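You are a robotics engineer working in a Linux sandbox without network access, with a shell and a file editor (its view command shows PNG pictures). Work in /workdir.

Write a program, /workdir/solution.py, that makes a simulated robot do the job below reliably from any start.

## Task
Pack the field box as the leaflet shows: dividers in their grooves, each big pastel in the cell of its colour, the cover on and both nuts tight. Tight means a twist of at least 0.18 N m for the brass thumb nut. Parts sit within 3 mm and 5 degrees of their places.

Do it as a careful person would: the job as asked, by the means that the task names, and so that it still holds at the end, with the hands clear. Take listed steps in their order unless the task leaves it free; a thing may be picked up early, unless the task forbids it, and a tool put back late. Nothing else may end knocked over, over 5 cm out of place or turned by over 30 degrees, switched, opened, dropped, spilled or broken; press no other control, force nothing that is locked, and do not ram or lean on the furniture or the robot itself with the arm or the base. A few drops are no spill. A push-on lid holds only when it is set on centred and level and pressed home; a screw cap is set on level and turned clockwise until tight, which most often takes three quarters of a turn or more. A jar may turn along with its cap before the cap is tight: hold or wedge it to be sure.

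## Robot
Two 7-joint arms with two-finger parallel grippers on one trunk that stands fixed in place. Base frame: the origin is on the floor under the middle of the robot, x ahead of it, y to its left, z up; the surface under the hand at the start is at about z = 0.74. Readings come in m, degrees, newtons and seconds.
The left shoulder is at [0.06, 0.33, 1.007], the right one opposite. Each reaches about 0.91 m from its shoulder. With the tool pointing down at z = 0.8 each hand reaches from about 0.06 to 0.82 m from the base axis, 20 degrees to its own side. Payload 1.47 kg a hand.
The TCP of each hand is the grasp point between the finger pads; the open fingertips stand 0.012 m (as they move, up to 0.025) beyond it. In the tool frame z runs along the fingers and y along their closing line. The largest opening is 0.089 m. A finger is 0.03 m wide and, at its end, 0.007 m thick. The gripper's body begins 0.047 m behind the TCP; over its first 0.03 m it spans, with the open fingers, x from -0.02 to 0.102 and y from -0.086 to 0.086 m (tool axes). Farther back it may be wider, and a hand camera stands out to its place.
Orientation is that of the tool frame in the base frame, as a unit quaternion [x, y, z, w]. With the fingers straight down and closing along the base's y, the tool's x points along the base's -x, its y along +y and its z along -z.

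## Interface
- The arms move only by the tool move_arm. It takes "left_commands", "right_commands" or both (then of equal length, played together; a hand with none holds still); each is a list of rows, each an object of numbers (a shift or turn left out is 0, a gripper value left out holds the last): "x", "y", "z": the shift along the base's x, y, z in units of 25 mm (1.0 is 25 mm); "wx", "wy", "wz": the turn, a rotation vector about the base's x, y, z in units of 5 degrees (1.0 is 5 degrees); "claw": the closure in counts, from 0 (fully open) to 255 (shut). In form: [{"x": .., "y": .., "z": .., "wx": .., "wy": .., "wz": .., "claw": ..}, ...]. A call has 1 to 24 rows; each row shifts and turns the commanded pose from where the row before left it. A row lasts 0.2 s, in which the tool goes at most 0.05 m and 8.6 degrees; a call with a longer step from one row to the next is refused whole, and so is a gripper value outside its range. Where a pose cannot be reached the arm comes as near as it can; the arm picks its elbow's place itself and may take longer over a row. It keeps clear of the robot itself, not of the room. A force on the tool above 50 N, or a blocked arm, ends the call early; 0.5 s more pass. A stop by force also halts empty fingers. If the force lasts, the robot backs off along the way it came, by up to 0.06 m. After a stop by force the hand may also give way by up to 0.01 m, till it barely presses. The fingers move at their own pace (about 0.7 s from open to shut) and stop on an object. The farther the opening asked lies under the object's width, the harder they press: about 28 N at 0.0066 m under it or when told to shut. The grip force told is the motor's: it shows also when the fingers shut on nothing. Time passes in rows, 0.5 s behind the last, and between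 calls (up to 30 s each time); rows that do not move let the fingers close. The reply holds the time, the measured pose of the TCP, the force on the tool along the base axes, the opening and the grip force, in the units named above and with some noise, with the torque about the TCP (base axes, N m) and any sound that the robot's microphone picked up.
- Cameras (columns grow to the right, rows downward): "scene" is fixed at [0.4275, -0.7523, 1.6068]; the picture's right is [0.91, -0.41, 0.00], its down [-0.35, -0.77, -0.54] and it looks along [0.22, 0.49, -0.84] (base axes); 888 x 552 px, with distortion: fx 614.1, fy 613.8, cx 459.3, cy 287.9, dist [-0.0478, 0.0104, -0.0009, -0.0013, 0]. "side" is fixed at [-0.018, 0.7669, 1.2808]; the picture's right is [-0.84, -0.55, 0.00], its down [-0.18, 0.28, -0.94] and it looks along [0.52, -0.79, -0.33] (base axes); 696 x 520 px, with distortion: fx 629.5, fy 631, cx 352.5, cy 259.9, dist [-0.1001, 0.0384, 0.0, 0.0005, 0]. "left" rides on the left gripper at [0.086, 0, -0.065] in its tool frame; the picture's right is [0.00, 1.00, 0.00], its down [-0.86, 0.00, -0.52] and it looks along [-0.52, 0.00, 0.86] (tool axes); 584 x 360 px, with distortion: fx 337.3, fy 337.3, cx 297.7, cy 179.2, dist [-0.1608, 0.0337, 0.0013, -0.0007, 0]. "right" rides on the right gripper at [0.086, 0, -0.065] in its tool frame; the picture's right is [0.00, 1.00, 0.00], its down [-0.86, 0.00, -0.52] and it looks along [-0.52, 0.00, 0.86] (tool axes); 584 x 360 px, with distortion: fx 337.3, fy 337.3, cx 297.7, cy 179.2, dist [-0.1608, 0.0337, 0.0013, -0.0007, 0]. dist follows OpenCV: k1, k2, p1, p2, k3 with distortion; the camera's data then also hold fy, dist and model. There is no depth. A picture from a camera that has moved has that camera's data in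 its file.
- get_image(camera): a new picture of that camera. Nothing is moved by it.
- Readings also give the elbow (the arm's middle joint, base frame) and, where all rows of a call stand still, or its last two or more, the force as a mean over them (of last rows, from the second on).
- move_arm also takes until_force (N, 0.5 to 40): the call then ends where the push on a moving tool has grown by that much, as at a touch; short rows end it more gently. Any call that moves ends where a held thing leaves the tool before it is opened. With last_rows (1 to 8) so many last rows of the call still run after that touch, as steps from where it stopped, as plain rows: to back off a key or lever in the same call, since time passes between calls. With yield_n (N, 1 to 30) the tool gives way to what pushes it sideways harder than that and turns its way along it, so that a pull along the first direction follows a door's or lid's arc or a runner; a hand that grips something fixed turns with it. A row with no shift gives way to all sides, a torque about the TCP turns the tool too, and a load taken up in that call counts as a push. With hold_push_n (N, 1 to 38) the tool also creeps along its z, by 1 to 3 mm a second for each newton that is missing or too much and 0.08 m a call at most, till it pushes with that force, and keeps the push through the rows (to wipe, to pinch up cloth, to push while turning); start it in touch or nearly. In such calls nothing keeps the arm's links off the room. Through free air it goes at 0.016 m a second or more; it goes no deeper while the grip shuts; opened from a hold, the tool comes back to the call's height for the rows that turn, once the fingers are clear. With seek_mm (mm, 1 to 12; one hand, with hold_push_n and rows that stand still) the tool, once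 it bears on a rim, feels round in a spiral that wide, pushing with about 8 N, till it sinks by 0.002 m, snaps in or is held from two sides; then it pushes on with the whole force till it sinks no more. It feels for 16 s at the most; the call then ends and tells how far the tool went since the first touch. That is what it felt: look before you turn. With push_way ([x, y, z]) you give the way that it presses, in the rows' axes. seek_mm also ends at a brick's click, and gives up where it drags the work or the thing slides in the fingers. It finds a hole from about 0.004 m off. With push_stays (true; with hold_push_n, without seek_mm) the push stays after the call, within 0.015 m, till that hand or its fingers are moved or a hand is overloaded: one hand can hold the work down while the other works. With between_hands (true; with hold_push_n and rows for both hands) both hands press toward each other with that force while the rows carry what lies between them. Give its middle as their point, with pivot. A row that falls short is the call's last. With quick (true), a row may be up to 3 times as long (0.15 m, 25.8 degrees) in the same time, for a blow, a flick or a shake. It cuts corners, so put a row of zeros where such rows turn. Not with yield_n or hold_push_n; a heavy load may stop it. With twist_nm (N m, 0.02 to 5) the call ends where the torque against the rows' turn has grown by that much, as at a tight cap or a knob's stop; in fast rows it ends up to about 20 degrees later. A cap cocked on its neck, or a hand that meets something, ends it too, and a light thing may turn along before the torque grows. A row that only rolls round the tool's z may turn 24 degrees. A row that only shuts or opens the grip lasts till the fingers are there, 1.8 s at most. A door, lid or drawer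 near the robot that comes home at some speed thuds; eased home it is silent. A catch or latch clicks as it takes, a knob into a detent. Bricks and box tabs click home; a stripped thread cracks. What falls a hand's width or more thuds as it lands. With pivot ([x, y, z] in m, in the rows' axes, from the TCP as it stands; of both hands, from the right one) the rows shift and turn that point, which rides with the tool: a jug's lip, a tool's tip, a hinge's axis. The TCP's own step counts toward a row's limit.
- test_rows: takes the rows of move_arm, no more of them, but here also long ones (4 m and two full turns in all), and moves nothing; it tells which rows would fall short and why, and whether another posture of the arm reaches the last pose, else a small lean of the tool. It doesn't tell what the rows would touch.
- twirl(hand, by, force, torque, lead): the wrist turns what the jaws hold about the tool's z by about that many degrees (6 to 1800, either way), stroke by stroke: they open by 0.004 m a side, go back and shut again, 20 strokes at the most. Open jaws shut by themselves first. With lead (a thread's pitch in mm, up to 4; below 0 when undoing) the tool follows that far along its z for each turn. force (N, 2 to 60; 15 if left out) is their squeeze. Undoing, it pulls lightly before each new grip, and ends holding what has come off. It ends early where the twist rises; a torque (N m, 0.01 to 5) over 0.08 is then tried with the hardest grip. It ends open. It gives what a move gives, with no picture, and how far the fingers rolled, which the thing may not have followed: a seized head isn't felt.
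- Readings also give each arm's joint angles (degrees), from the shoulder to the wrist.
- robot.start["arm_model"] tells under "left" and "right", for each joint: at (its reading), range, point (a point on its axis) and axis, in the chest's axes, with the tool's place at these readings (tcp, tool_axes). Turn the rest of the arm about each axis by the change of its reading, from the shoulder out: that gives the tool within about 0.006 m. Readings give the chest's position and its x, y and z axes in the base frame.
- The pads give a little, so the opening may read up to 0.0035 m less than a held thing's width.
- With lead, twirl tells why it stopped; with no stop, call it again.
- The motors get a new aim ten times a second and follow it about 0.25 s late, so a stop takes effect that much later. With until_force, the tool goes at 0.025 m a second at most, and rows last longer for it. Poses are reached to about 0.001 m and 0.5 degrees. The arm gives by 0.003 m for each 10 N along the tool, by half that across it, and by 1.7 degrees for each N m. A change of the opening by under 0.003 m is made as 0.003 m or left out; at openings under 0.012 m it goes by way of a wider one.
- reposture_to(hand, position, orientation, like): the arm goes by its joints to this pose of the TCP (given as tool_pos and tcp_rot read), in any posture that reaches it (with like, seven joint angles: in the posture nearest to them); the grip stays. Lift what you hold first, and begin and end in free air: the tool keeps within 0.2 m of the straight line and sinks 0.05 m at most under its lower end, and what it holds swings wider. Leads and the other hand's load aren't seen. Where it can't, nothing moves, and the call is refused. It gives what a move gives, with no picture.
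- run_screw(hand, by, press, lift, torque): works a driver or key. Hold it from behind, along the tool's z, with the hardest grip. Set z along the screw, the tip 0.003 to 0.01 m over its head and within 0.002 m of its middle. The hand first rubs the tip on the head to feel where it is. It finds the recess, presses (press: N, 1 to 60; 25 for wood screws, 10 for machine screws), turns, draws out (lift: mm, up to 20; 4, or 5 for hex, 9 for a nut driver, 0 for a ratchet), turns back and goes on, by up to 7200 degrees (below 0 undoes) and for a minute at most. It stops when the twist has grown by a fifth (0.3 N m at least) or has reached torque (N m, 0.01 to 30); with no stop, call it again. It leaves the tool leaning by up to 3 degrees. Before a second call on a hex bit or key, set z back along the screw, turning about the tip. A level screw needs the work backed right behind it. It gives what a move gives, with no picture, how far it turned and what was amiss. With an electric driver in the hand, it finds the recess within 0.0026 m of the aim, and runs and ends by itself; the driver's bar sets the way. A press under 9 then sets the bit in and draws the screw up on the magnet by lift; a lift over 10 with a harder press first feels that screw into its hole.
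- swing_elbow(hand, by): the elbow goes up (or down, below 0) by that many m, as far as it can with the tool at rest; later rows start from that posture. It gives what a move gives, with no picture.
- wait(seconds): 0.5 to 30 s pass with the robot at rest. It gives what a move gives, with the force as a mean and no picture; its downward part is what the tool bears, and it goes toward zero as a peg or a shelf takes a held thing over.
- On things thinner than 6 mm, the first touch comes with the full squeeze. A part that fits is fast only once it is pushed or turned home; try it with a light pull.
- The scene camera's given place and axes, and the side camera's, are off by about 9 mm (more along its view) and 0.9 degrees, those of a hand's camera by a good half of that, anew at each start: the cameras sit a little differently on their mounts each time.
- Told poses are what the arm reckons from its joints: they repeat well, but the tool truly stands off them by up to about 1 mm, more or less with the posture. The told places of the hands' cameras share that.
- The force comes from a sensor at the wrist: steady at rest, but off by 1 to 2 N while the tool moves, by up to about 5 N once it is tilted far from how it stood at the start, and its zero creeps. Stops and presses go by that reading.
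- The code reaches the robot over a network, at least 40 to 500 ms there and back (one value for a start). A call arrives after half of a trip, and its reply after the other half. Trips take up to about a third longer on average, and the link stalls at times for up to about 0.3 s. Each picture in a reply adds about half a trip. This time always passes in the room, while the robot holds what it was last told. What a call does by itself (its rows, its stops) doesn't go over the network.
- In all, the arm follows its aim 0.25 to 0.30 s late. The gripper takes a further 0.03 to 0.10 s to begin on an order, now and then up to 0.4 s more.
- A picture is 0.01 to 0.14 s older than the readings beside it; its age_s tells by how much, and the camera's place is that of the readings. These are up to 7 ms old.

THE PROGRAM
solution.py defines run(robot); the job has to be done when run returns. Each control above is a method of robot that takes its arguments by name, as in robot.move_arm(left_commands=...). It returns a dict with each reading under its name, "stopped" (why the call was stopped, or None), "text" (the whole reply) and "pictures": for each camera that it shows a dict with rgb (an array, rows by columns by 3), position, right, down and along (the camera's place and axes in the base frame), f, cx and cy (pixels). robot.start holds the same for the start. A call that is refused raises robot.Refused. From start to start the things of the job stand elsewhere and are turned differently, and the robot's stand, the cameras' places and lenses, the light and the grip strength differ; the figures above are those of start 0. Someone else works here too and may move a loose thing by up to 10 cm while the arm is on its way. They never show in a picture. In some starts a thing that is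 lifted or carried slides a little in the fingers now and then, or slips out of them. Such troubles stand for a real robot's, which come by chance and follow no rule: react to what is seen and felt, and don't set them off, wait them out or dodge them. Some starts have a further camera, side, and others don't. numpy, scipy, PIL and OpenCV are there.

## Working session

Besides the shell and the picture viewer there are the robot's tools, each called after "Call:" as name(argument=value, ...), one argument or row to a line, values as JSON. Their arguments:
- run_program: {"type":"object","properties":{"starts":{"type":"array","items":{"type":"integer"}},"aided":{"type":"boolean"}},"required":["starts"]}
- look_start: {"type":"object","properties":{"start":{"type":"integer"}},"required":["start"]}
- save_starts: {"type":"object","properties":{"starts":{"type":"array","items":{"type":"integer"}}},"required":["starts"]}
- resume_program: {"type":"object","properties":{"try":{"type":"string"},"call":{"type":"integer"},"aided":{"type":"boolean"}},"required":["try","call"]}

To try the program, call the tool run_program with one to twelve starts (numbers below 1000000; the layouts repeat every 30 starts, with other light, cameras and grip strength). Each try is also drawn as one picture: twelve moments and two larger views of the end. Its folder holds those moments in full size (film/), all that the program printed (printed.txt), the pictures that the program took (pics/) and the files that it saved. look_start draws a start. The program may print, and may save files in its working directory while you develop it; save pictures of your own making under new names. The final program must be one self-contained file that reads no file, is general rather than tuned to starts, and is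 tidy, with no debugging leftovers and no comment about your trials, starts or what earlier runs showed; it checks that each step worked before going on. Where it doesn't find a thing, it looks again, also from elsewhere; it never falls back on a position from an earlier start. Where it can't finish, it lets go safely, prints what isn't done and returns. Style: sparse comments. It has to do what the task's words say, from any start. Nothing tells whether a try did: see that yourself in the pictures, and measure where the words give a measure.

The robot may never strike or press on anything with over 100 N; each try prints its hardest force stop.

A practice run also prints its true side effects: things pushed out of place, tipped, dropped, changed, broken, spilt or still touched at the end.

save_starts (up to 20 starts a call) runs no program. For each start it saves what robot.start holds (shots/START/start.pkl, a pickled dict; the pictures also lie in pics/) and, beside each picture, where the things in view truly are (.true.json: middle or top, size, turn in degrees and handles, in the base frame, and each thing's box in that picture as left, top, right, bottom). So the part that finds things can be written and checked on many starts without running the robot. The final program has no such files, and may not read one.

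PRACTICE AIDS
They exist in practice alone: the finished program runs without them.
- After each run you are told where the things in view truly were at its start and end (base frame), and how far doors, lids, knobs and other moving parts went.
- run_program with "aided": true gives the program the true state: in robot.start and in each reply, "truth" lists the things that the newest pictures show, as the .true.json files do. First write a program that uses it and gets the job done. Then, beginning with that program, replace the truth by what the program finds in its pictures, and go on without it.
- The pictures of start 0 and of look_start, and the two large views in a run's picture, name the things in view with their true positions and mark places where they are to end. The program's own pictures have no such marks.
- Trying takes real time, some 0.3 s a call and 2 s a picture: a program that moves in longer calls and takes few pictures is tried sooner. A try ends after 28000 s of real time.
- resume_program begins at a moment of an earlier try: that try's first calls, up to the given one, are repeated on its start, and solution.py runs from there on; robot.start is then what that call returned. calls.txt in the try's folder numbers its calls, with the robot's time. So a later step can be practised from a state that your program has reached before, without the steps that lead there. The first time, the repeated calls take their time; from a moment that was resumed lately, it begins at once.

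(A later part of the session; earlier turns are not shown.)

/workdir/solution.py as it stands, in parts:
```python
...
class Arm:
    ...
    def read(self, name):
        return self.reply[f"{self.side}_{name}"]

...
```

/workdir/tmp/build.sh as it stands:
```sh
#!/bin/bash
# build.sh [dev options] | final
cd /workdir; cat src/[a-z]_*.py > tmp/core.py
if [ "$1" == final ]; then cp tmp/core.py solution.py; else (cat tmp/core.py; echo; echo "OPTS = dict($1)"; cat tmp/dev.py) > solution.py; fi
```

```bash
cd /workdir && cat src/a_geo.py src/b_arm.py src/e_site.py
```

```text
"""Packs the field box: dividers, pastels, cover and nuts, guided by the right hand's camera."""
import contextlib
import copy
import functools
import itertools
from collections import namedtuple

import cv2
import numpy as np
from scipy.optimize import linear_sum_assignment
from scipy.spatial import ConvexHull
from scipy.spatial.transform import Rotation

MM = 0.001
X, Y, Z = np.eye(3)


class Trouble(Exception):
    """A step did not work."""


# ---------------------------------------------------------------- frames

def frame(place=(0, 0, 0), turn=np.eye(3)):
    T = np.eye(4)
    T[:3, :3], T[:3, 3] = turn, place
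    return T


def spin(axis, degrees):
    return Rotation.from_rotvec(np.radians(degrees) * np.asarray(axis, float)).as_matrix()


def twist(v):
    return frame(v[:3], Rotation.from_rotvec(v[3:]).as_matrix())


def untwist(T):
    return np.r_[T[:3, 3], Rotation.from_matrix(T[:3, :3]).as_rotvec()]


def inverse(T):
    return frame(-T[:3, 3] @ T[:3, :3], T[:3, :3].T)


def apply(T, points):
    return np.asarray(points) @ T[:3, :3].T + T[:3, 3]


def shifted(T, by):
    return frame(T[:3, 3] + by, T[:3, :3])


def turned(T, yaw):
    return T @ frame(turn=spin(Z, yaw))


def apart(A, B):
    return np.linalg.norm(A[:3, 3] - B[:3, 3])


def unit(v):
    return v / np.maximum(np.linalg.norm(v, axis=-1, keepdims=True), 1e-12)


def heading(v):
    return np.degrees(np.arctan2(v[1], v[0]))


def wrapped(degrees, period=360):
    return (degrees + period / 2) % period - period / 2


def angle(a, b):
    return np.degrees(np.arctan2(np.linalg.norm(np.cross(a, b)), np.dot(a, b)))


def bend(a, b):
    """The shortest turn that takes direction a to direction b."""
    return spin(unit(np.cross(a, b)), angle(a, b))


def attitude(yaw, lean=0.0, roll=0.0):
    """Fingers down, camera on the side `yaw`; `lean` swings the fingertips towards that side."""
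    return spin(Z, yaw) @ spin(Y, -lean) @ spin(X, roll) @ np.diag([1.0, -1.0, -1.0])


# ---------------------------------------------------------------- the arm

SHOULDER = np.array([0.06, -0.33, 1.007])
WIDTHS = np.array([0, 5.6, 11.6, 22.8, 32.8, 46.7, 68, 88.7]) * MM
COUNTS = [255, 240, 220, 190, 160, 120, 60, 0]
TIPS = np.array([24.4, 25.2, 25.5, 25.2, 24.9, 23.4, 19.3, 12.4]) * MM
OPEN = WIDTHS[-1]


def tip(width):
    """How far the fingertips stand beyond the TCP."""
    return np.interp(width, WIDTHS, TIPS)


def claw(width):
    return {"claw": float(np.interp(width, WIDTHS, COUNTS))}


def azimuth(point):
    return heading(point - SHOULDER)


def swivel(T):
    """How far the hand is turned from facing away from the shoulder."""
    return wrapped(heading(bend(T[:3, 2], -Z) @ T[:3, 0]) - azimuth(T[:3, 3]))


def lean_and_yaw(T):
    """Splits an attitude so that blending two of them keeps the last joint in its range."""
    return np.r_[Rotation.from_matrix(bend(-Z, T[:3, 2])).as_rotvec(degrees=True), swivel(T) + azimuth(T[:3, 3])]


def reachable(T):
    """Whether the arm gets there with its elbow up and its wrist bent well away from straight."""
    down = T[:3, 2]
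    flange = T[:3, 3] - 0.247 * down - SHOULDER
    wrist = flange - 0.076 * unit(flange - flange @ down * down)
    span = np.linalg.norm(wrist)
    if not 0.17 < span < 0.642 or abs(swivel(T)) > 150:
        return False
    forearm = angle(wrist, -Z) - np.degrees(np.arccos((span ** 2 + 0.0346) / (0.702 * span))) - 12
    return np.degrees(np.arctan2(down @ unit(wrist * (1, 1, 0)), -down[2])) < forearm - 15


class Arm:
    def __init__(self, robot, side):
        self.robot, self.side, self.holding = robot, side, None
        self.note(robot.start)

    def read(self, name):
        return self.reply[f"{self.side}_{name}"]

    def note(self, reply):
        self.reply = reply
        self.T = frame(self.read("tool_pos"), Rotation.from_quat(self.read("tcp_rot")).as_matrix())
        self.width = self.read("gripper_width")

    def call(self, control, **arguments):
        """Tells why the call was stopped, if it was."""
        try:
            self.note(getattr(self.robot, control)(**arguments))
        except self.robot.Refused as refusal:
            raise Trouble(str(refusal)) from refusal
        if self.holding and self.width < self.holding / 2:
            self.holding = None
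            raise Trouble("it slipped out of the fingers")
        return self.reply.get("stopped")

    def run(self, plan, **options):
        """Plays the rows that `plan` gives for the present pose; tells whether a touch ended them."""
        for _ in range(8):
            rows = plan()
            stopped = self.call("move_arm", **{f"{self.side}_commands": rows[:24]}, **options)
            if "left the tool" in (stopped or ""):
                self.weigh()
            elif stopped and options:
                return True
            elif stopped:
                raise Trouble(stopped)
            elif len(rows) <= 24:
                return False
        raise Trouble("the arm does not get there")

    def rows(self, T, width, step):
        shift = T[:3, 3] - self.T[:3, 3]
        a, b = lean_and_yaw(self.T), lean_and_yaw(T)
        n = int(np.ceil(max(np.linalg.norm(shift) / step, np.linalg.norm(b - a) / 8, 1)))
        turns = [spin(v[:3], 1) @ attitude(v[3]) for v in np.linspace(a, b, n + 1)]
        rows = []
        for before, after in zip(turns, turns[1:]):
            turn = Rotation.from_matrix(after @ before.T).as_rotvec(degrees=True)
            rows.append(dict(zip(("x", "y", "z", "wx", "wy", "wz"), map(float, np.r_[shift / n / 0.025, turn / 5]))))
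        if width is not None:
            rows[0].update(claw(width))
        return rows + [{"x": 0.0}] * (step > 5 * MM)

    def move(self, T, width=None, step=30 * MM, **options):
        return self.run(lambda: self.rows(T, width, step), **options)

    def steer(self, T, points, tolerance):
        """Brings these points of the tool's frame over where T has them; joints that stick make it take a few tries."""
        for _ in range(10):
            if np.abs(apply(self.T, points) - apply(T, points))[:, :2].max() < tolerance:
                return
            self.move(self.T @ twist(0.6 * untwist(inverse(self.T) @ T)), step=3 * MM)

    def lower(self, height, force, step=MM):
        """Feels straight down to that height."""
        return self.feel(shifted(self.T, (height - self.T[2, 3]) * Z), force, step)

    def feel(self, T, force=2.5, step=MM):
        return self.move(T, step=step, until_force=force)

    def weigh(self):
        """The force on the resting hand."""
        self.call("wait", seconds=0.5)
        return np.array(self.read("ft_force"))

    def rise(self, by, step=10 * MM):
        self.move(shifted(self.T, by * Z), step=step)

    def grip(self, width):
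        self.holding = None
        self.run(lambda: [claw(width)])

    def seize(self, width):
        """Shuts the fingers on something that wide."""
        opening = self.width
        self.grip(0)
        if not max(width - 4.5 * MM, width / 2) < self.width < width + 2.5 * MM:
            self.grip(opening)
            raise Trouble("the fingers did not close on it")
        self.holding = self.width

    def contorted(self):
        joints = self.read("joint angles")
        return abs(joints[2]) > 50 or abs(joints[4]) > 90 or joints[5] < 5

    def posture(self, T, joints):
        stopped = self.call("reposture_to", hand=self.side, position=T[:3, 3].tolist(), like=list(map(float, joints)),
                            orientation=Rotation.from_matrix(T[:3, :3]).as_quat().tolist())
        if stopped:
            raise Trouble(stopped)


# ---------------------------------------------------------------- the work place

TABLE, BOARD, FLOOR = -44 * MM, -33 * MM, -25 * MM
CELLS = [np.array([x, y, 0]) * MM for x in (36, -36) for y in (66, 22, -22, -66)]
WALLS = [block(x, (-110, 110), (-33, 0)) for x in ((-79, -70), (70, 79))]
WALLS += [block((-79, 79), y, (-33, 0)) for y in ((-110, -86), (86, 110))]
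PACKING_BOARD = block((-218, 102), (-380, 380), (-44, -33))
BOARD_TOP = block((-212, 96), (-374, 374), (-33, -33))
BATTENS, CRADLES = slab(88, 119, (-33, -24)), block((-85, 59), (-357, -154), (-33, -29.5))
STUDS = [block((-3, 3), (y - 3, y + 3), (0, 19)) for y in (100, -100)]


def within(T, bounds, point, margin=0.0):
    xy = apply(inverse(T), point)[:2]
    return (xy > bounds[0, :2] - margin).all() and (xy < bounds[1, :2] + margin).all()


@functools.lru_cache(None)
def hand_points(width):
    body = [block((-20, 38), (-86, 86), (-150, -47)), block((38, 104), (-25, 25), (-90, -47))]
    counts = [(7, 2, 2), (4, 4, 2), (7, 6, 2)] * 2 + [(4, 9, 2), (5, 3, 2)]
    return np.concatenate([grid_on(bounds, n) for bounds, n in zip(hand_blocks(width) + body, counts)])


class Relief:
    """How high things stand on the table, from blocks given with their poses."""

    def __init__(self, box, solids):
        self.box, self.boxes = box, []
        for T, bounds in solids:
            flat = spin(Z, heading(T[:3, 1]))
            corners = apply(T, grid_on(bounds, (2, 2, 2))) @ flat
            self.boxes.append((flat, corners.min(0), corners.max(0)))

    def heights(self, points, margin=0.0):
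        beyond = apply(inverse(self.box), points)[:, 0] - PACKING_BOARD[1, 0] - 5 * MM
        leaflet = 1.9 * np.maximum(beyond, 0)
        heights = self.box[2, 3] + TABLE + leaflet
        for flat, low, high in self.boxes:
            xy = points @ flat[:, :2]
            over = ((xy > low[:2] - margin) & (xy < high[:2] + margin)).all(1)
            heights[over] = np.maximum(heights[over], high[2])
        return heights

    def room(self, T, *widths):
        """How far the hand could sink from this pose before it meets something."""
        points = apply(T, np.concatenate([hand_points(width) for width in widths]))
        return np.min(points[:, 2] - self.heights(points, 1.5 * MM))


def outlook(point, distance, yaw, lean, aside=0.0):
    """A reachable pose from which the hand camera sees the point."""
    across = unit(np.cross(point - SHOULDER, Z))
    for extra in sorted(range(-20, 45, 4), key=abs):
        turn = spin(across, extra) @ attitude(yaw, lean)
        T = frame(point - turn @ (MOUNT[:3, 3] + distance * MOUNT[:3, 2] + aside * Y), turn)
        if reachable(T):
            return T
    raise Trouble("it is out of reach")
```

```bash
cd /workdir && cat src/f_parts.py
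```

```text
# ---------------------------------------------------------------- the parts

# A way to hold a part: the tool's pose in its frame, whether it can go to its place like that,
# and how much farther the fingers may feel for what it lies on.
Hold = namedtuple("Hold", "cost tool width opening final further")


def hold(cost, tips, turn, width, opening, final=True, further=0):
    tool = frame(np.multiply(tips, MM) - turn[:, 2] * tip(width * MM), turn)
    return Hold(cost, tool, width * MM, opening * MM, final, further * MM)


def dip(lean):
    """How far, in mm, the corner of a leaning fingertip hangs below its middle."""
    return 15 * abs(np.sin(np.radians(lean)))


def upright(T, axis=0):
    """The same pose with the turn about one of its axes undone: x for a rod, z for a disc."""
    if axis == 0:
        y = unit(np.cross(Z, T[:3, 0]))
        return frame(T[:3, 3], np.c_[T[:3, 0], y, np.cross(T[:3, 0], y)])
    return frame(T[:3, 3], spin(Z, heading(T[:3, 2])) @ spin(Y, angle(T[:3, 2], Z)))


class Part:
    """`target` is its place in the box's frame. From above it shows as an oblong of `size`, `rise` over the board.

    A part that has `strayed` was last seen there, and may now lie anywhere and anyhow.
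    """
    yaws, flips, by_colour, least = np.arange(0, 180, 10), (0, 180), False, 0.45

    def __init__(self, name, target):
        self.name, self.target = name, target
        self.pose, self.strayed, self.done = None, None, False

    def solids(self):
        return [(self.pose, bounds) for bounds in self.bulk if self.pose is not None]

    def grasps(self):
        return [(turned(self.pose, flip), way) for flip in self.flips for way in self.holds]

    def masks(self, views):
        for view in views:
            if self.name not in view.masks:
                view.masks[self.name] = self.mask(view)
        return [view.masks[self.name] for view in views]

    def follow(self, views, T, prior, reaches, **options):
        images = [None] * len(views) + (self.masks(views) if self.by_colour else [])
        return fit((views * 2)[:len(images)], self.shape, T, prior, reaches, images, **options)

    def gripped(self, held, way):
        """Its pose in the tool's frame once the pads have drawn it to their middle."""
        if not way.final:
            return held
        return frame(held[:3, 3] * (1, 0, 1), bend(held[:3, 1], inverse(way.tool)[:3, 1]) @ held[:3, :3])

    def in_hand(self, view, T):
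        return self.follow([view], T, self.play, (14, 9, 6, 4, 3, 2.5))

    def at(self, views, T, **options):
        """Measures it at its place."""
        return self.follow(views, T, self.room, (9, 6, 4, 3, 2.5), **options)

    def levelling(self, T):
        return bend(T[:3, 0], unit(T[:3, 0] * (1, 1, 0)))


def rolled(T, roll):
    """A divider's pose turned about its middle line."""
    return T @ frame(-12.5 * MM * Z, spin(X, roll)) @ frame(12.5 * MM * Z)


def divider_holds():
    """From the top as it goes into the box; else by its faces or edges, any way round, for the left hand to right it."""
    holds = [hold(i + lean / 10 + (opening < 20), (shift, 0, -14), attitude(0, lean), 4, opening)
             for i, shift in enumerate((26, 32, 21)) for lean in (0, 4, 8) for opening in (20, 13)]
    for shift, roll, lean in itertools.product((0, 12, -12, 24, -24, 36, -36, 48, -48, 58, -58, 66, -66), (0, 15, -15, 30, -30), (0, 8, 16, -8)):
        cost = 4 + abs(shift - 12) / 40 + abs(lean) / 10 + abs(roll) / 10
        for side, width, opening, reach in ((0, 4, 20, 3), (180, 4, 20, 3), (90, 25, 40, 0), (-90, 25, 40, 0), (90, 25, 31, 0), (-90, 25, 31, 0)):
            tips = spin(X, side) @ (shift, 0, dip(lean) + reach) - 12.5 * Z
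            holds.append(hold(cost + (opening == 31) / 2, tips, spin(X, side + roll) @ attitude(0, lean), width, opening, False, 3))
    return holds


class Divider(Part):
    """`rest` is where in the box's frame the hand is when it stands it on a wall; `home` is its pose in its stand."""
    rise, yaws, least, holds = 10 * MM, np.arange(0, 180, 4), 0.58, divider_holds()
    room, slack = spread((3, 3, 4), (0.01, 3, 2)), spread((2.8, 2, 3), (999, 1.5, 2))

    def __init__(self, name, target, rest, half, notches, rim, stand):
        super().__init__(name, target)
        self.shape, self.marks, self.standing = divider_shapes(half, notches, rim, stand)
        self.size, self.bulk = ((half + stand) * MM, 20 * MM), [slab(half, 2, (-25, 0))]
        self.hull = Shape(rounds=[grid_on(self.bulk[0], (2, 2, 2)) / MM])
        self.guides = block((-half, half), (0, 0), (-25, -25))
        self.stand, self.home, self.rest = slab(stand, 10.5, (-25, -17)), None, np.multiply(rest, MM)
        self.battens = [block((-stand, stand), y, (-25, -17)) for y in ((-10.5, -3), (3, 10.5))]
        self.by_end = hold(0, (17 - half, 0, -12.5), attitude(180, -90), 4, 40)

    def mask(self, view):
        """Its light wood differs from the box's by its hue."""
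        tint = view.tint()
        hue, depth = np.degrees(np.arctan2(tint[..., 1], tint[..., 0])), np.linalg.norm(tint, axis=2)
        return (np.clip(2.2 - np.abs(hue - 58.5) / 4.5, 0, 1) * np.clip(4.2 - np.abs(depth - 0.6) * 10, 0, 1)).astype(np.float32)

    def wooden(self, views, T, covers=()):
        """How well the worst stretch of it shows the colour of its wood."""
        half, shares = self.bulk[0][1, 0] / MM, []
        for x in np.linspace(12 - half, half - 12, 6):
            points = apply(T, grid_on(block((x - 9, x + 9), (0, 0), (-21, -4)), (6, 2, 5)))
            seen = np.concatenate([sample(mask, view.project(points))[view.shows(points, covers)] for view, mask in zip(views, self.masks(views))])
            shares.append(seen.mean() if len(seen) > 20 else 0.7)
        return min(shares)

    def slides(self, views, T, reach, **options):
        """Fits of its ends and notches, sought along its length."""
        guesses = [T @ frame(x * MM * X) for x in sorted(range(-reach, reach + 1, 3), key=abs)]
        return [fit(views, self.marks, guess, spread((3, 0.001, 0.001), 0.001), (5, 3, 2), **options) for guess in guesses]

    def slide(self, views, T, reach, **options):
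        return best(self.slides(views, T, reach, **options))

    def evenness(self, view, T):
        """Whether the end that faces the camera is as light at its foot as halfway up; a groove behind it is not."""
        x = self.bulk[0][1, 0] / MM * np.sign(apply(inverse(T), view.camera[:3, 3])[0])
        foot, middle = (sample(view.image, view.project(apply(T, grid_on(block((x, x), (-1, 1), z), (2, 3, 4))))).mean()
                        for z in ((-23, -20), (-14, -8)))
        return min(1, foot / middle / 0.8)

    def measure(self, views, T, ground):
        guesses = [T @ frame((0, y * MM, 15 * MM), spin(Z, yaw)) for y in (0, -3, 3, -6, 6) for yaw in (0, -2, 2)]
        T, _ = best(fit(views, self.standing, guess, spread((0.01, 3, 0.5), (0.01, 0.01, 2)), (5, 3, 2.5)) for guess in guesses)
        T, ends = self.slide(views, T, 33, covers=[(T, [self.stand])])
        T, edges = fit(views, self.standing, T, spread((0.01, 2, 1), (0.01, 0.01, 1)), (4, 3, 2.5))
        return self.slide(views, T, 0, covers=[(T, [self.stand])])[0], edges * min(1, 0.3 + ends)

    def tumbled(self, views, T, ground, **options):
        rough = []
        for roll, pitch in itertools.product((90, 45, 0, -45), (0, 14, -14)):
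            guess = rolled(T @ frame(turn=spin(Y, pitch)) @ frame(12.5 * MM * Z), roll)
            guess, _ = fit(views, self.hull, guess, spread(8, (20, 10, 10)), (16, 10, 6), self.masks(views), **options)
            rough.append(fit(views, self.shape, guess, spread((0.01, 4, 4), (15, 5, 5)), (7, 5, 3), **options))
        poses = [self.slide(views, rolled(T, roll), 24, **options)[0] for T, _ in ranked(rough)[:2] for roll in (0, 180)]
        if self.home is not None and within(self.home, self.stand, T[:3, 3], 10 * MM):
            poses.append(self.measure(views, shifted(self.home, -15 * MM * Z), ground)[0])
        return best(self.refine(views, T, **options) for T in poses)

    def refine(self, views, T, **options):
        T, edges = fit(views, self.shape, T, spread(2, (6, 2, 2)), (4, 3, 2.5), **options)
        T, ends = self.slide(views, T, 0, **options)
        return T, np.sqrt(edges * ends) * min(1, self.wooden(views, T, **options) / 0.75)

    def gripped(self, held, way):
        across = held[:3, 1 if way.width < 10 * MM else 2]
        turn = bend(across, Y * np.sign(across[1])) @ held[:3, :3]
        return frame(apply(held, -12.5 * MM * Z) * (1, 0, 1), turn) @ frame(12.5 * MM * Z)

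    def in_hand(self, view, T):
        T, _ = fit([view], self.shape, T, spread((0.01, 0.5, 0.01), (0.2, 0.01, 0.5)), (6, 4, 2.5))
        seen, agreement = best((S, share * self.evenness(view, S)) for S, share in self.slides([view], T, 12))
        return shifted(T, (seen - T)[:3, 3] / 2) if apart(seen, T) < 1.5 * MM else seen, agreement


def pastel_holds():
    holds = []
    for lean, roll, depth, opening in itertools.product((18, 12, 6, 0, 26, -8, -16), (0, 8, -8, 16, -16, 24, -24), (2.5, 1), (34, 27)):
        cost = abs(lean - 18) / 30 + abs(roll) / 10 + (2.5 - depth) * 0.4 + (opening < 34) * 0.7
        turn = spin(X, roll) @ attitude(0, lean)
        tips = spin(X, roll) @ (lean / 3, 0, dip(lean) / 2 - depth)
        holds += [hold(cost + abs(shift) / 12 + 4 * bool(roll), shift * X + tips, turn, 22.5, opening, not roll and abs(shift) < 10)
                  for shift in (0, 7, -7, 14, -14, 22, -22)]
        if abs(roll) < 10:
            turn = attitude(90, lean, roll)
            holds += [hold(cost + 8, shift * Y + depth * turn[:, 2], turn, 60, opening + 38, False) for shift in (0, 5, -5, 9, -9)]
    return holds


class Pastel(Part):
    shape, size, rise, bulk = pastel_shape(), (56 * MM, 20 * MM), 9.5 * MM, [slab(30, 11.2, (-10, 11))]
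    play, room = spread((5, 0.5, 0.01), (0.01, 0.01, 1)), spread((4, 3, 0.5), (0.01, 0.01, 6))
    slack, by_colour, holds = spread((1.9, 2.1, 5), (999, 999, 3.6)), True, pastel_holds()
    pinches = [hold(0, (12 * np.sign(lean), 0, dip(lean) + 3), attitude(0, lean), 20.5, 24.5) for lean in (28, 22, -24, 16)]

    def __init__(self, colour, target):
        super().__init__(colour + " pastel", target)
        self.colour = colour

    def mask(self, view):
        return view.like(self.colour, ignore=["brass"])

    def measure(self, views, T, ground, **options):
        T, _ = fit(views, self.shape, T, spread(10, (0.01, 15, 10)), (20, 14, 9, 6), self.masks(views), **options)
        T, _ = self.follow(views, upright(T), spread(5, (0.01, 15, 5)), (5, 4, 3), **options)
        ends = apply(T, (-27 * MM * X, 27 * MM * X))
        rest = ground(ends) + self.rise
        ends[:, 2] = np.where(ends[:, 2] < rest + 2 * MM, rest, ends[:, 2])
        T = upright(frame(ends.mean(0), bend(X, ends[1] - ends[0])))
        return self.follow(views, T, spread((3, 3, 0.01), (0.01, 0.01, 3)), (4, 3, 2.5), **options)

    def tumbled(self, views, T, ground, **options):
        return best(self.measure(views, T @ frame(turn=spin(Y, pitch)), ground, **options) for pitch in (0, 25, -25, 55, -55))

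    def in_hand(self, view, T):
        """Its round ends show only a clear slide."""
        seen, agreement = super().in_hand(view, T)
        return seen if apart(seen, T) > 2.5 * MM else T, agreement

    def at(self, views, T, **options):
        return best(self.follow(views, T @ frame(y * MM * Y), self.room, (9, 6, 4, 3, 2.5), **options) for y in (0, -4, 4, -8, 8))


class Cover(Part):
    shape, size, rise = cover_shape(), (18 * MM, 80 * MM), 26 * MM
    guides = block((0, 0), (-100, 100), (-6, -6))
    bulk, yaws = [slab(79, 110, (-6, 0)), slab(7.5, 40, (0, 26))], np.arange(0, 180, 6)
    play, room, slack = spread((3, 1, 1.5), (1, 3, 1)), spread(5, 3), spread((2.5, 2.5, 1.5), (0.8, 1.2, 2))
    holds = [hold(abs(lean - 22) / 10, (0, 0, 15) + 8 * attitude(0, lean)[:, 2], attitude(0, lean), 80, 89) for lean in range(4, 47, 6)]

    def mask(self, view):
        level = view.image.mean(2) + 1
        around = cv2.morphologyEx(level, cv2.MORPH_CLOSE, np.ones((61, 61)))
        return 1 - view.like("wood", "brass") * np.clip(level / around * 5 - 3.2, 0, 1)

    def measure(self, views, T, ground):
        guesses = [T @ frame((x * MM, y * MM, -20 * MM)) for x, y in ((0, 0), (6, 0), (-6, 0), (0, 6), (0, -6))]
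        fits = [self.follow(views, guess, spread((10, 10, 1), (0.5, 0.5, 5)), (16, 10, 6, 4)) for guess in guesses]
        return self.follow(views, best(fits)[0], spread(3, 2), (4, 3, 2.5))

    def tumbled(self, views, T, ground, **options):
        guesses = [T @ frame(turn=spin(X, a) @ spin(Y, b)) @ frame((0, y * MM, -20 * MM))
                   for a in (0, 8, -8, 16, -16) for b in (0, 10, -10, 20, -20) for y in (-5, 5)]
        fits = [self.follow(views, guess, spread(8, 6), (20, 14, 9, 6, 4)) for guess in guesses]
        return best(self.follow(views, T, spread(3, 2), (6, 4, 3, 2.5)) for T, _ in ranked(fits)[:4])


class Nut(Part):
    shape, size, rise, bulk = nut_shape(), (20 * MM, 20 * MM), 6 * MM, [slab(12.8, 12.8, (-7.5, 7.5))]
    yaws, flips, guides = [0], range(0, 360, 15), block((0,), (0,), (-7.5,))
    play, room, slack = spread((2, 0.5, 0.01), 0.01), spread(4, (4, 4, 0.01)), spread((2.5, 2.5, 1.5), (5, 5, 999))
    holds = [hold(abs(shift) / 3 + (4.5 - depth) + (opening < 38), (shift, 0, -depth), attitude(0), 25.5, opening, abs(shift) < 10)
             for shift in (0, 4, -4, 8, -8, 12, -12) for depth in (4.5, 3, 1.5) for opening in (38, 31)]
    righting = [hold(max(lean - 55, -30 - lean, 0) / 5 + abs(lean) / 50 + abs(shift) / 4 + (6 - depth) / 2 + (opening < 38),
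                     2 * Z + attitude(0, lean) @ (shift, 0, depth), attitude(0, lean), 25.5, opening, False)
                for lean in range(-175, 180, 7) for shift in (0, 4, -4, 8, -8) for depth in (6, 3) for opening in (38, 31)]
    turning = hold(0, (0, 0, -3), attitude(0), 25.5, 34)

    def grasps(self):
        if angle(self.pose[:3, 2], Z) < 1:
            return super().grasps()
        return [(turned(self.pose, flip), way) for flip in (0, 180) for way in self.righting]

    def mask(self, view):
        white = view.rgb / view.light[0]
        glare = np.clip((view.rgb[..., :2].min(2) - 215) / 20, 0, 1) * np.clip((tint_of(white)[..., 1] - 0.04) / 0.08, 0, 1)
        return np.maximum(view.like("brass", ignore=["yellow"]), glare).astype(np.float32)

    def measure(self, views, T, ground, **options):
        masks = self.masks(views)
        turns = [np.eye(3), spin(X, 180)] + [spin(Z, a) @ spin(Y, t) for t in (35, 85, 135) for a in range(0, 360, 45)]
        fits = []
        for turn in turns:
            rough, _ = fit(views, self.shape, frame(T[:3, 3], turn), spread(8, (25, 25, 0.01)), (16, 10, 6), masks, **options)
            fits.append(self.follow(views, rough, spread(3, (15, 15, 0.01)), (4, 3, 2.5), **options))
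        T, agreement = best(self.follow(views, T, spread(3, (15, 15, 0.01)), (5, 3, 2.5), **options) for T, _ in ranked(fits)[:4])
        if angle(T[:3, 2], Z) < 10:
            return self.follow(views, frame(T[:3, 3]), spread(2, 0.0001), (4, 3, 2.5), **options)
        return upright(T, 2), agreement

    tumbled = measure

    def levelling(self, T):
        return bend(T[:3, 2], Z)
```

```bash
cd /workdir && bash tmp/build.sh "limit=900, test='x_tidy', state='024_start5/state_525'" && python -c "import ast;ast.parse(open('solution.py').read())" && ls /workdir /workdir/runs/024_start5 | head -60
```

```text
/workdir:
pics
runs
shots
solution.py
src
start0
tmp

/workdir/runs/024_start5:
calls.txt
film
film.png
log.txt
pics
printed.txt
rec.pkl
solution.py
state_197.pkl
state_214.pkl
state_254.pkl
state_294.pkl
state_336.pkl
state_386.pkl
state_438.pkl
state_477.pkl
state_525.pkl
```

Call:
resume_program(
  try="024_start5",
  call=569,
  aided=true,
)

```text
start 5: the program ran to its end; ended at 969 s after 48 calls; force stops 0; side effects: none; picture: runs/025_start5/film.png
truly, at the start (base frame, m): long divider middle [0.598, -0.2, 0.763], turned -90.0 degrees; short divider middle [0.613, 0.06, 0.763], turned -90.0 degrees; short divider middle [0.555, 0.06, 0.763], turned -90.0 degrees; short divider middle [0.568, -0.46, 0.763], turned -90.0 degrees; big yellow pastel middle [0.668, -0.484, 0.761], turned 0.0 degrees; big orange pastel middle [0.729, -0.549, 0.761], turned 84.0 degrees; big red pastel middle [0.668, -0.37, 0.761], turned 0.0 degrees; big brown pastel middle [0.768, -0.427, 0.761], turned 0.0 degrees; big green pastel middle [0.506, -0.422, 0.759], turned -176.0 degrees; big teal pastel middle [0.603, -0.325, 0.761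], turned -169.0 degrees; big blue pastel middle [0.768, -0.484, 0.761], turned 0.0 degrees; big purple pastel middle [0.668, -0.427, 0.761], turned 0.0 degrees; field box cover middle [0.741, 0.055, 0.767], turned -90.0 degrees; brass thumb nut middle [0.515, -0.021, 0.758], turned -76.0 degrees; brass thumb nut middle [0.517, -0.327, 0.758], turned -5.0 degrees; packing board middle [0.673, -0.2, 0.749], turned -90.0 degrees
truly, at the end (base frame, m): long divider middle [0.731, -0.199, 0.771], turned 90.0 degrees; short divider middle [0.731, -0.156, 0.771], turned -180.0 degrees; short divider middle [0.731, -0.199, 0.771], turned -180.0 degrees; short divider middle [0.731, -0.244, 0.771], turned 0.0 degrees; big yellow pastel middle [0.695, -0.135, 0.769], turned -1.0 degrees; big orange pastel middle [0.697, -0.177, 0.769], turned -179.0 degrees; big red pastel middle [0.695, -0.223, 0.77], turned 1.0 degrees; big brown pastel middle [0.694, -0.267, 0.77], turned 2.0 degrees; big green pastel middle [0.768, -0.133, 0.769], turned 0.0 degrees; big teal pastel middle [0.766, -0.178, 0.77], turned 179.0 degrees; big blue pastel middle [0.765, -0.22, 0.769], turned 1.0 degrees; big purple pastel middle [0.768, -0.264, 0.769], turned 5.0 degrees; field box cover middle [0.741, 0.055, 0.767], turned -90.0 degrees; brass thumb nut middle [0.515, -0.021, 0.758], turned -76.0 degrees; brass thumb nut middle [0.517, -0.327, 0.758], turned -5.0 degrees; walnut field box middle [0.731, -0.2, 0.777], turned -90.0 degrees
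Not done: cover, brown pastel, nut, nut
```

```bash
cd /workdir && cat runs/025_start5/log.txt | cut -c1-220; cat runs/025_start5/printed.txt; sed -n 320,335p src/g_job.py; tail -5 runs/025_start5/calls.txt
```

```text
  in place green pastel False [-0.7 3.1 0.8|-0.0 0.0 2.8] 0.63  OFF(0.0 2.0 0.0 y3) ERR(-1.0 1.8 0.2 y-0.1 tilt0)
    533 steered [0.2 0.2] 816.0
    535 r grip 24.5 -> 24.3 F [1.1, -0.7, -0.5] z 807.6
    536 r feel [765.8 -133.1 801.6|0.4 -28.0 -0.1] e [ 0.  -0.8  2.9] [0.  0.1 0. ] F [0.9, -0.6, -0.7] w 24.3 TOUCH 
    537 r grip 17.5 -> 19.4 F [0.7, 0.1, -0.6] z 802.3
    541 steered [0.4 0.4] 803.2
    543 r grip 24.0 -> 23.9 F [0.7, 0.2, -0.5] z 803.1
  in place green pastel True [1.0 0.7 0.5|0.0 0.0 -0.4] 0.62  OFF(1.0 0.0 0.0 y0) ERR(-0.3 1.2 -0.1 y-0.2 tilt0)
TIDY green pastel start w88.5 z857.7 hy70.3 (0.3 1.8 y3 t0)
      T pinched w19.4 z802.3 hy0.0 (0.3 -0.2 y3 t1)
      T moved w19.4 z803.2 hy-0.6 (1.3 -0.2 y1 t1)
      T END True w88.9 z858.8 hy70.3 (1.3 -0.2 y0 t0)
  in place teal pastel False [-1.8 1.3 0.4|0.0 0.0 1.4] 0.64  OFF(-2.0 1.0 1.0 y1) ERR(-0.0 0.9 -1.3 y0.5 tilt28)
    557 steered [-0.3  0.1] 815.6
    559 r grip 24.5 -> 24.3 F [0.6, 0.3, -0.2] z 808.7
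    560 r feel [765.3 -176.6 800.6|0.2 -27.9 0.0] e [ 0.3 -0.1  2. ] [-0.1  0.  -0. ] F [0.7, 0.1, 0.0] w 24.3 TOUCH 
    561 r grip 17.5 -> 20.1 F [0.6, 0.2, -0.3] z 800.8
    565 steered [-0.4  0.2] 801.3
    567 r grip 24.0 -> 23.9 F [0.6, 0.2, -0.4] z 801.5
  in place teal pastel True [-1.1 -0.7 0.8|0.0 0.0 -0.8] 0.63  OFF(-1.0 0.0 1.0 y-1) ERR(-0.3 0.9 -1.0 y0.4 tilt28)
TIDY teal pastel start w88.9 z858.5 hy70.4 (-1.9 1.2 y1 t28)
      T pinched w20.1 z800.8 hy-0.4 (-1.9 0.2 y1 t27)
      T moved w20.1 z801.3 hy-0.8 (-0.9 0.2 y-1 t27)
      T END True w88.5 z858.6 hy71.0 (-0.9 -0.8 y-1 t28)
END t=969 cpu=2 ['cover', 'brown pastel', 'nut', 'nut']
Not done: cover, brown pastel, nut, nut
        self.seize(part, way, T)

    def cell_of(self, part):
        """The pose at the middle of the cell that a pastel lies in, if any."""
        place = apply(inverse(self.box), part.pose[:3, 3])
        for cell in CELLS:
            if isinstance(part, Pastel) and (np.abs(place - cell) < (8 * MM, 14 * MM, 1)).all() and place[2] < -11 * MM:
                return self.box @ frame((place[0], cell[1], FLOOR + part.rise))
        return None

    def straddle(self, part, pose):
        """Sinks the fingers on both sides of a pastel in a cell; one that lies against a wall is drawn to the middle."""
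        arm = self.arm
        way = max(part.pinches, key=lambda way: reachable(pose @ way.tool) + 2 * (self.goal(part, way.tool) is not None))
        T = pose @ way.tool
        self.go(shifted(T, 15 * MM * Z), 18 * MM)
613 964.1 s move_arm
614 965.9 s move_arm
615 966.2 s get_image
616 968.6 s move_arm
617 968.9 s get_image
```

Call:
resume_program(
  try="024_start5",
  call=569,
  aided=true,
)

```text
start 5: the program ran to its end; ended at 1621 s after 514 calls; force stops 0; side effects: none; picture: runs/026_start5/film.png
truly, at the start (base frame, m): long divider middle [0.598, -0.2, 0.763], turned -90.0 degrees; short divider middle [0.613, 0.06, 0.763], turned -90.0 degrees; short divider middle [0.555, 0.06, 0.763], turned -90.0 degrees; short divider middle [0.568, -0.46, 0.763], turned -90.0 degrees; big yellow pastel middle [0.668, -0.484, 0.761], turned 0.0 degrees; big orange pastel middle [0.729, -0.549, 0.761], turned 84.0 degrees; big red pastel middle [0.668, -0.37, 0.761], turned 0.0 degrees; big brown pastel middle [0.768, -0.427, 0.761], turned 0.0 degrees; big green pastel middle [0.506, -0.422, 0.759], turned -176.0 degrees; big teal pastel middle [0.603, -0.325, 0.761], turned -169.0 degrees; big blue pastel middle [0.768, -0.484, 0.761], turned 0.0 degrees; big purple pastel middle [0.668, -0.427, 0.761], turned 0.0 degrees; field box cover middle [0.741, 0.055, 0.767], turned -90.0 degrees; brass thumb nut middle [0.515, -0.021, 0.758], turned -76.0 degrees; brass thumb nut middle [0.517, -0.327, 0.758], turned -5.0 degrees; packing board middle [0.673, -0.2, 0.749], turned -90.0 degrees
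truly, at the end (base frame, m): long divider middle [0.731, -0.199, 0.771], turned 90.0 degrees; short divider middle [0.731, -0.154, 0.771], turned 180.0 degrees; short divider middle [0.73, -0.199, 0.771], turned 180.0 degrees; short divider middle [0.731, -0.243, 0.772], turned 0.0 degrees; big yellow pastel middle [0.696, -0.132, 0.769], turned -1.0 degrees; big orange pastel middle [0.694, -0.177, 0.769], turned 178.0 degrees; big red pastel middle [0.696, -0.22, 0.769], turned 1.0 degrees; big brown pastel middle [0.694, -0.263, 0.769], turned 0.0 degrees; big green pastel middle [0.767, -0.135, 0.769], turned -1.0 degrees; big teal pastel middle [0.767, -0.176, 0.769], turned -180.0 degrees; big blue pastel middle [0.768, -0.222, 0.769], turned 1.0 degrees; big purple pastel middle [0.768, -0.263, 0.769], turned 0.0 degrees; field box cover middle [0.741, 0.055, 0.767], turned -90.0 degrees; brass thumb nut middle [0.515, -0.021, 0.758], turned -76.0 degrees; brass thumb nut middle [0.517, -0.327, 0.758], turned -5.0 degrees; packing board middle [0.673, -0.2, 0.749], turned -90.0 degrees
Not done: cover, nut, nut
```

```bash
cd /workdir && grep -E "TIDY|^      T |!!|in place|Trace|Error" runs/026_start5/log.txt | cut -c1-150
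```

```text
  in place green pastel False [-0.7 2.9 1.0|-0.0 0.0 2.8] 0.60  OFF(0.0 2.0 0.0 y3) ERR(-1.1 1.6 0.4 y-0.1 tilt0)
  in place green pastel True [0.2 -0.8 0.5|-0.0 0.0 0.3] 0.58  OFF(0.0 -1.0 0.0 y0) ERR(-0.1 0.8 -0.1 y0.4 tilt0)
TIDY green pastel start w88.5 z859.0 hy70.6 (0.3 1.8 y3 t0)
      T pinched w19.8 z801.7 hy0.3 (0.3 -0.2 y3 t0)
      T moved w19.8 z802.6 hy-0.9 (1.3 -1.2 y1 t0)
      T END True w88.9 z858.5 hy70.0 (0.3 -1.2 y0 t0)
  in place teal pastel False [-1.7 1.3 0.2|0.0 0.0 1.5] 0.65  OFF(-2.0 1.0 1.0 y1) ERR(0.2 0.9 -1.5 y0.6 tilt28)
  in place teal pastel True [0.1 -0.9 0.8|0.0 0.0 0.4] 0.65  OFF(0.0 0.0 1.0 y0) ERR(-0.2 0.6 -0.8 y0.5 tilt28)
TIDY teal pastel start w88.9 z858.4 hy71.0 (-1.8 1.1 y1 t28)
      T pinched w20.1 z800.8 hy-0.1 (-1.8 0.1 y2 t27)
      T moved w20.1 z801.3 hy-1.0 (0.2 -0.9 y1 t27)
      T END True w88.9 z858.2 hy70.9 (0.2 -0.9 y0 t28)
  in place blue pastel False [-2.2 1.3 0.5|-0.0 -0.0 0.8] 0.61  OFF(-2.0 1.0 0.0 y1) ERR(-0.4 1.9 -0.1 y-0.0 tilt0)
  in place blue pastel True [-0.7 -0.2 0.3|-0.0 -0.0 -0.1] 0.57  OFF(0.0 0.0 0.0 y-1) ERR(-0.9 1.4 -0.3 y1.0 tilt0)
TIDY blue pastel start w88.9 z858.7 hy70.3 (-1.8 0.2 y1 t0)
      T pinched w20.5 z800.7 hy0.2 (-1.8 0.2 y1 t0)
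      T moved w20.5 z801.7 hy-0.7 (0.2 -0.8 y0 t0)
      T END True w88.9 z858.8 hy70.3 (0.2 -0.8 y-1 t0)
  in place purple pastel False [0.6 1.2 0.6|0.0 0.0 4.9] 0.64  OFF(1.0 2.0 0.0 y5) ERR(-0.6 0.7 -0.1 y0.0 tilt0)
  in place purple pastel True [0.2 0.4 0.4|0.0 0.0 0.3] 0.65  OFF(1.0 1.0 0.0 y0) ERR(-1.0 0.7 -0.2 y0.3 tilt0)
TIDY purple pastel start w88.9 z859.0 hy70.4 (1.1 1.1 y5 t0)
      T pinched w19.4 z801.7 hy-0.4 (1.1 0.1 y5 t0)
      T moved w19.4 z802.8 hy-0.9 (1.1 -0.9 y2 t0)
      T END True w88.9 z859.1 hy70.6 (1.1 0.1 y0 t0)
  in place yellow pastel False [-1.0 -1.9 0.9|-0.0 0.0 -0.4] 0.66  OFF(0.2 -3.3 0.6 y-1) ERR(-1.2 1.4 0.3 y0.7 tilt0)
  in place yellow pastel True [0.1 0.3 0.6|0.0 0.0 0.7] 0.62  OFF(1.0 -0.6 0.7 y0) ERR(-0.9 0.9 -0.0 y0.7 tilt0)
TIDY yellow pastel start w88.9 z859.2 hy69.9 (0.2 -2.6 y-1 t0)
      T pinched w19.8 z801.9 hy-0.1 (0.2 -0.6 y-1 t3)
      T moved w19.8 z802.8 hy0.5 (1.2 0.4 y-1 t3)
      T END True w88.5 z858.0 hy70.8 (1.2 0.4 y0 t0)
  in place orange pastel False [2.2 0.0 0.1|-0.0 0.0 1.7] 0.72  OFF(2.0 -0.6 0.5 y1) ERR(0.1 0.7 -0.4 y0.7 tilt0)
  in place orange pastel True [-0.7 0.2 0.1|-0.0 0.0 0.1] 0.71  OFF(-0.8 -0.9 0.7 y-1) ERR(0.2 1.1 -0.5 y1.1 tilt0)
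TIDY orange pastel start w88.5 z858.5 hy70.5 (2.0 0.1 y1 t0)
      T pinched w19.8 z801.2 hy0.0 (1.0 0.1 y1 t0)
      T moved w19.8 z802.6 hy0.0 (-1.0 0.1 y-1 t0)
      T END True w88.9 z859.3 hy70.6 (-1.0 0.1 y-1 t0)
  in place red pastel False [-1.2 -2.4 1.2|-0.0 0.0 1.0] 0.66  OFF(0.1 -2.9 1.6 y1) ERR(-1.3 0.5 -0.5 y-0.1 tilt29)
  in place red pastel True [0.6 0.8 0.9|0.0 0.0 -0.3] 0.63  OFF(1.2 -0.3 1.3 y-1) ERR(-0.6 1.2 -0.5 y0.6 tilt29)
TIDY red pastel start w88.9 z858.4 hy70.6 (0.2 -2.2 y1 t29)
      T pinched w19.4 z801.4 hy0.3 (0.2 -0.2 y0 t30)
      T moved w18.2 z802.4 hy1.1 (1.2 0.8 y-1 t29)
      T END True w88.9 z859.0 hy70.8 (1.2 0.8 y-1 t29)
  in place brown pastel True [-0.8 -1.4 -0.2|-0.0 0.0 1.3] 0.61  OFF(-0.8 -2.3 1.7 y1) ERR(-0.0 0.9 -1.9 y0.1 tilt28)
  in place brown pastel False [-3.5 5.7 -0.3|-0.0 0.0 1.0] 0.59  OFF(-3.8 4.5 0.5 y1) ERR(0.3 1.2 -0.7 y-0.1 tilt0)
  in place brown pastel True [-0.4 1.9 -0.1|-0.0 0.0 0.1] 0.58  OFF(-0.6 0.3 0.6 y0) ERR(0.2 1.6 -0.7 y-0.1 tilt0)
TIDY brown pastel start w88.9 z858.9 hy70.6 (-0.7 -1.6 y1 t28)
      T up5 w19.4 z806.7 hy0.1 (-3.7 -0.6 y2 t27)
      T drop w25.5 z806.8 hy-0.1 (-3.7 8.4 y1 t16)
      T pinched w19.4 z802.0 hy1.2 (-3.7 1.4 y1 t3)
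      T moved w19.4 z802.3 hy1.4 (-0.7 1.4 y0 t2)
      T END True w88.5 z857.5 hy69.9 (-0.7 1.4 y0 t0)
  in place green pastel True [0.2 -1.0 0.6|-0.0 0.0 0.3] 0.61  OFF(1.0 -1.0 0.0 y0) ERR(-0.8 1.4 -0.1 y0.1 tilt0)
  in place green pastel False [-2.0 1.1 0.5|0.0 0.0 -2.4] 0.67  OFF(-2.0 1.0 0.0 y-3) ERR(-0.0 1.0 -0.1 y0.5 tilt0)
  in place green pastel True [-0.1 -1.4 0.7|0.0 0.0 -0.5] 0.63  OFF(0.0 -2.0 0.0 y-1) ERR(-0.2 1.6 0.0 y0.4 tilt0)
TIDY green pastel start w88.5 z858.7 hy71.0 (0.9 -1.7 y0 t0)
      T up8 w19.8 z809.0 hy-0.2 (-1.1 -0.7 y-1 t1)
      T drop w25.1 z809.8 hy-0.4 (-2.1 0.3 y-3 t0)
      T pinched w19.8 z801.6 hy-0.4 (-2.1 -0.7 y-3 t1)
      T moved w19.8 z802.8 hy-1.1 (-0.1 -1.7 y-1 t1)
      T END True w88.5 z858.4 hy69.8 (-0.1 -2.7 y-1 t0)
  in place teal pastel True [0.2 -1.1 0.8|-0.0 0.0 0.7] 0.65  OFF(0.0 -1.0 1.0 y0) ERR(-0.0 1.0 -0.9 y0.5 tilt28)
  in place teal pastel False [-1.7 -4.9 0.6|0.0 0.0 2.2] 0.56  OFF(-1.0 -5.0 0.0 y2) ERR(-1.0 1.1 -0.2 y0.1 tilt0)
  in place teal pastel True [-0.2 0.8 0.2|0.0 0.0 0.4] 0.64  OFF(0.0 1.0 0.0 y0) ERR(-0.3 0.8 -0.5 y0.2 tilt0)
TIDY teal pastel start w88.5 z858.5 hy70.8 (0.2 -1.3 y0 t28)
      T up5 w20.1 z805.8 hy-0.4 (0.2 -0.3 y0 t29)
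      T drop w25.5 z805.6 hy-0.4 (-0.8 -5.3 y2 t0)
      T pinched w19.8 z800.9 hy0.2 (-0.8 -0.3 y3 t2)
      T moved w19.8 z801.7 hy0.6 (0.2 0.7 y1 t2)
      T END True w88.5 z858.2 hy70.0 (0.2 0.7 y0 t0)
  in place blue pastel True [-0.8 -0.2 0.6|-0.0 -0.0 -0.1] 0.59  OFF(0.0 -1.0 0.0 y-1) ERR(-0.9 1.9 -0.0 y0.7 tilt0)
  in place blue pastel False [1.4 2.7 0.7|-0.0 -0.0 -2.1] 0.62  OFF(2.0 2.0 0.0 y-3) ERR(-0.8 2.0 0.1 y0.7 tilt0)
  in place blue pastel True [0.5 -0.4 0.2|-0.0 -0.0 2.0] 0.60  OFF(1.0 -1.0 0.0 y1) ERR(-0.6 1.9 -0.6 y0.8 tilt0)
TIDY blue pastel start w88.5 z858.4 hy70.8 (0.3 -1.3 y-1 t0)
      T up8 w20.5 z808.7 hy-0.5 (-0.7 -0.3 y-1 t0)
      T drop w25.8 z808.8 hy-0.4 (2.3 1.7 y-3 t0)
      T pinched w20.5 z800.7 hy0.8 (2.3 0.7 y-2 t1)
      T moved w20.5 z801.6 hy-0.2 (1.3 -0.3 y0 t1)
      T END True w88.9 z858.4 hy71.5 (1.3 -1.3 y1 t0)
  in place purple pastel True [0.3 0.2 0.2|0.0 0.0 0.4] 0.64  OFF(1.0 0.0 0.0 y0) ERR(-1.1 1.3 -0.6 y0.2 tilt0)
  in place purple pastel True [1.0 -0.8 0.4|0.0 0.0 2.7] 0.63  OFF(2.0 -1.0 0.0 y2) ERR(-1.3 1.4 -0.2 y0.5 tilt0)
  in place purple pastel True [0.1 1.5 0.4|0.0 -0.0 -0.2] 0.66  OFF(1.0 2.0 0.0 y0) ERR(-1.3 0.7 -0.4 y-0.3 tilt0)
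TIDY purple pastel start w88.9 z858.0 hy70.4 (1.3 -0.6 y0 t0)
      T up5 w19.4 z806.2 hy0.2 (1.3 0.4 y0 t0)
      T drop w25.5 z806.4 hy-0.2 (2.3 -1.6 y2 t0)
      T pinched w19.4 z801.8 hy0.2 (2.3 0.4 y2 t1)
      T moved w19.4 z802.7 hy0.8 (1.3 0.4 y0 t1)
      T END True w88.9 z858.4 hy70.2 (1.3 1.4 y0 t0)
  in place yellow pastel True [0.1 0.0 0.8|-0.0 0.0 1.2] 0.57  OFF(1.1 -0.4 0.6 y0) ERR(-1.0 0.5 0.2 y1.1 tilt0)
  in place yellow pastel True [0.3 0.0 0.7|0.0 0.0 -1.2] 0.59  OFF(0.9 -1.4 0.6 y-2) ERR(-0.6 1.5 0.0 y0.7 tilt0)
  in place yellow pastel True [0.5 0.6 1.1|-0.0 0.0 -0.5] 0.62  OFF(1.0 -0.5 0.6 y-1) ERR(-0.5 1.2 0.6 y0.4 tilt0)
TIDY yellow pastel start w88.9 z857.9 hy70.6 (1.0 0.3 y0 t0)
      T up8 w19.8 z810.9 hy-0.1 (1.0 0.3 y0 t0)
      T drop w25.1 z810.7 hy-0.2 (1.0 -0.7 y-2 t0)
      T pinched w19.8 z802.0 hy-0.2 (1.0 -0.7 y-2 t0)
      T moved w19.8 z803.2 hy0.3 (1.0 0.3 y-1 t0)
      T END True w88.9 z858.5 hy70.0 (1.0 0.3 y-1 t0)
  in place orange pastel True [-0.7 0.2 -0.0|-0.0 0.0 -0.1] 0.71  OFF(-1.0 -0.4 0.5 y-1) ERR(0.3 0.6 -0.5 y0.8 tilt0)
  in place orange pastel True [-0.2 0.8 0.3|-0.0 0.0 1.0] 0.73  OFF(-0.9 -0.4 0.7 y0) ERR(0.7 1.2 -0.4 y0.9 tilt0)
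  in place orange pastel True [-0.4 -0.8 0.3|0.0 0.0 -0.6] 0.70  OFF(-1.1 -1.5 0.8 y-2) ERR(0.7 0.6 -0.4 y1.3 tilt0)
TIDY orange pastel start w88.9 z858.6 hy70.6 (-0.9 0.2 y-1 t0)
      T up5 w19.8 z806.3 hy0.6 (-1.9 0.2 y-1 t0)
      T drop w25.1 z806.2 hy0.3 (-0.9 0.2 y0 t0)
      T pinched w19.8 z801.2 hy-0.5 (-0.9 -0.8 y-1 t1)
      T moved w19.8 z802.0 hy-0.8 (-0.9 -0.8 y-2 t1)
      T END True w88.5 z858.5 hy70.7 (-0.9 -0.8 y-2 t0)
  in place red pastel True [0.6 0.8 0.8|0.0 0.0 -0.1] 0.62  OFF(1.2 -0.6 1.6 y-1) ERR(-0.6 1.3 -0.7 y0.7 tilt29)
  in place red pastel False [0.7 6.2 0.4|-0.0 0.0 0.2] 0.59  OFF(2.1 5.4 0.6 y0) ERR(-1.3 0.8 -0.1 y0.1 tilt0)
  in place red pastel True [-0.5 0.4 0.7|-0.0 0.0 1.2] 0.57  OFF(1.1 -0.5 0.4 y1) ERR(-1.7 0.9 0.3 y0.1 tilt0)
TIDY red pastel start w88.5 z857.9 hy70.2 (1.0 0.2 y-1 t29)
      T up8 w19.4 z809.0 hy0.3 (2.0 0.2 y-1 t32)
      T drop w25.5 z808.8 hy-0.1 (2.0 6.2 y0 t0)
      T pinched w19.8 z801.1 hy0.2 (2.0 0.2 y1 t1)
      T moved w19.8 z801.9 hy0.1 (1.0 0.2 y1 t1)
      T END True w88.9 z858.7 hy70.6 (1.0 0.2 y1 t0)
```

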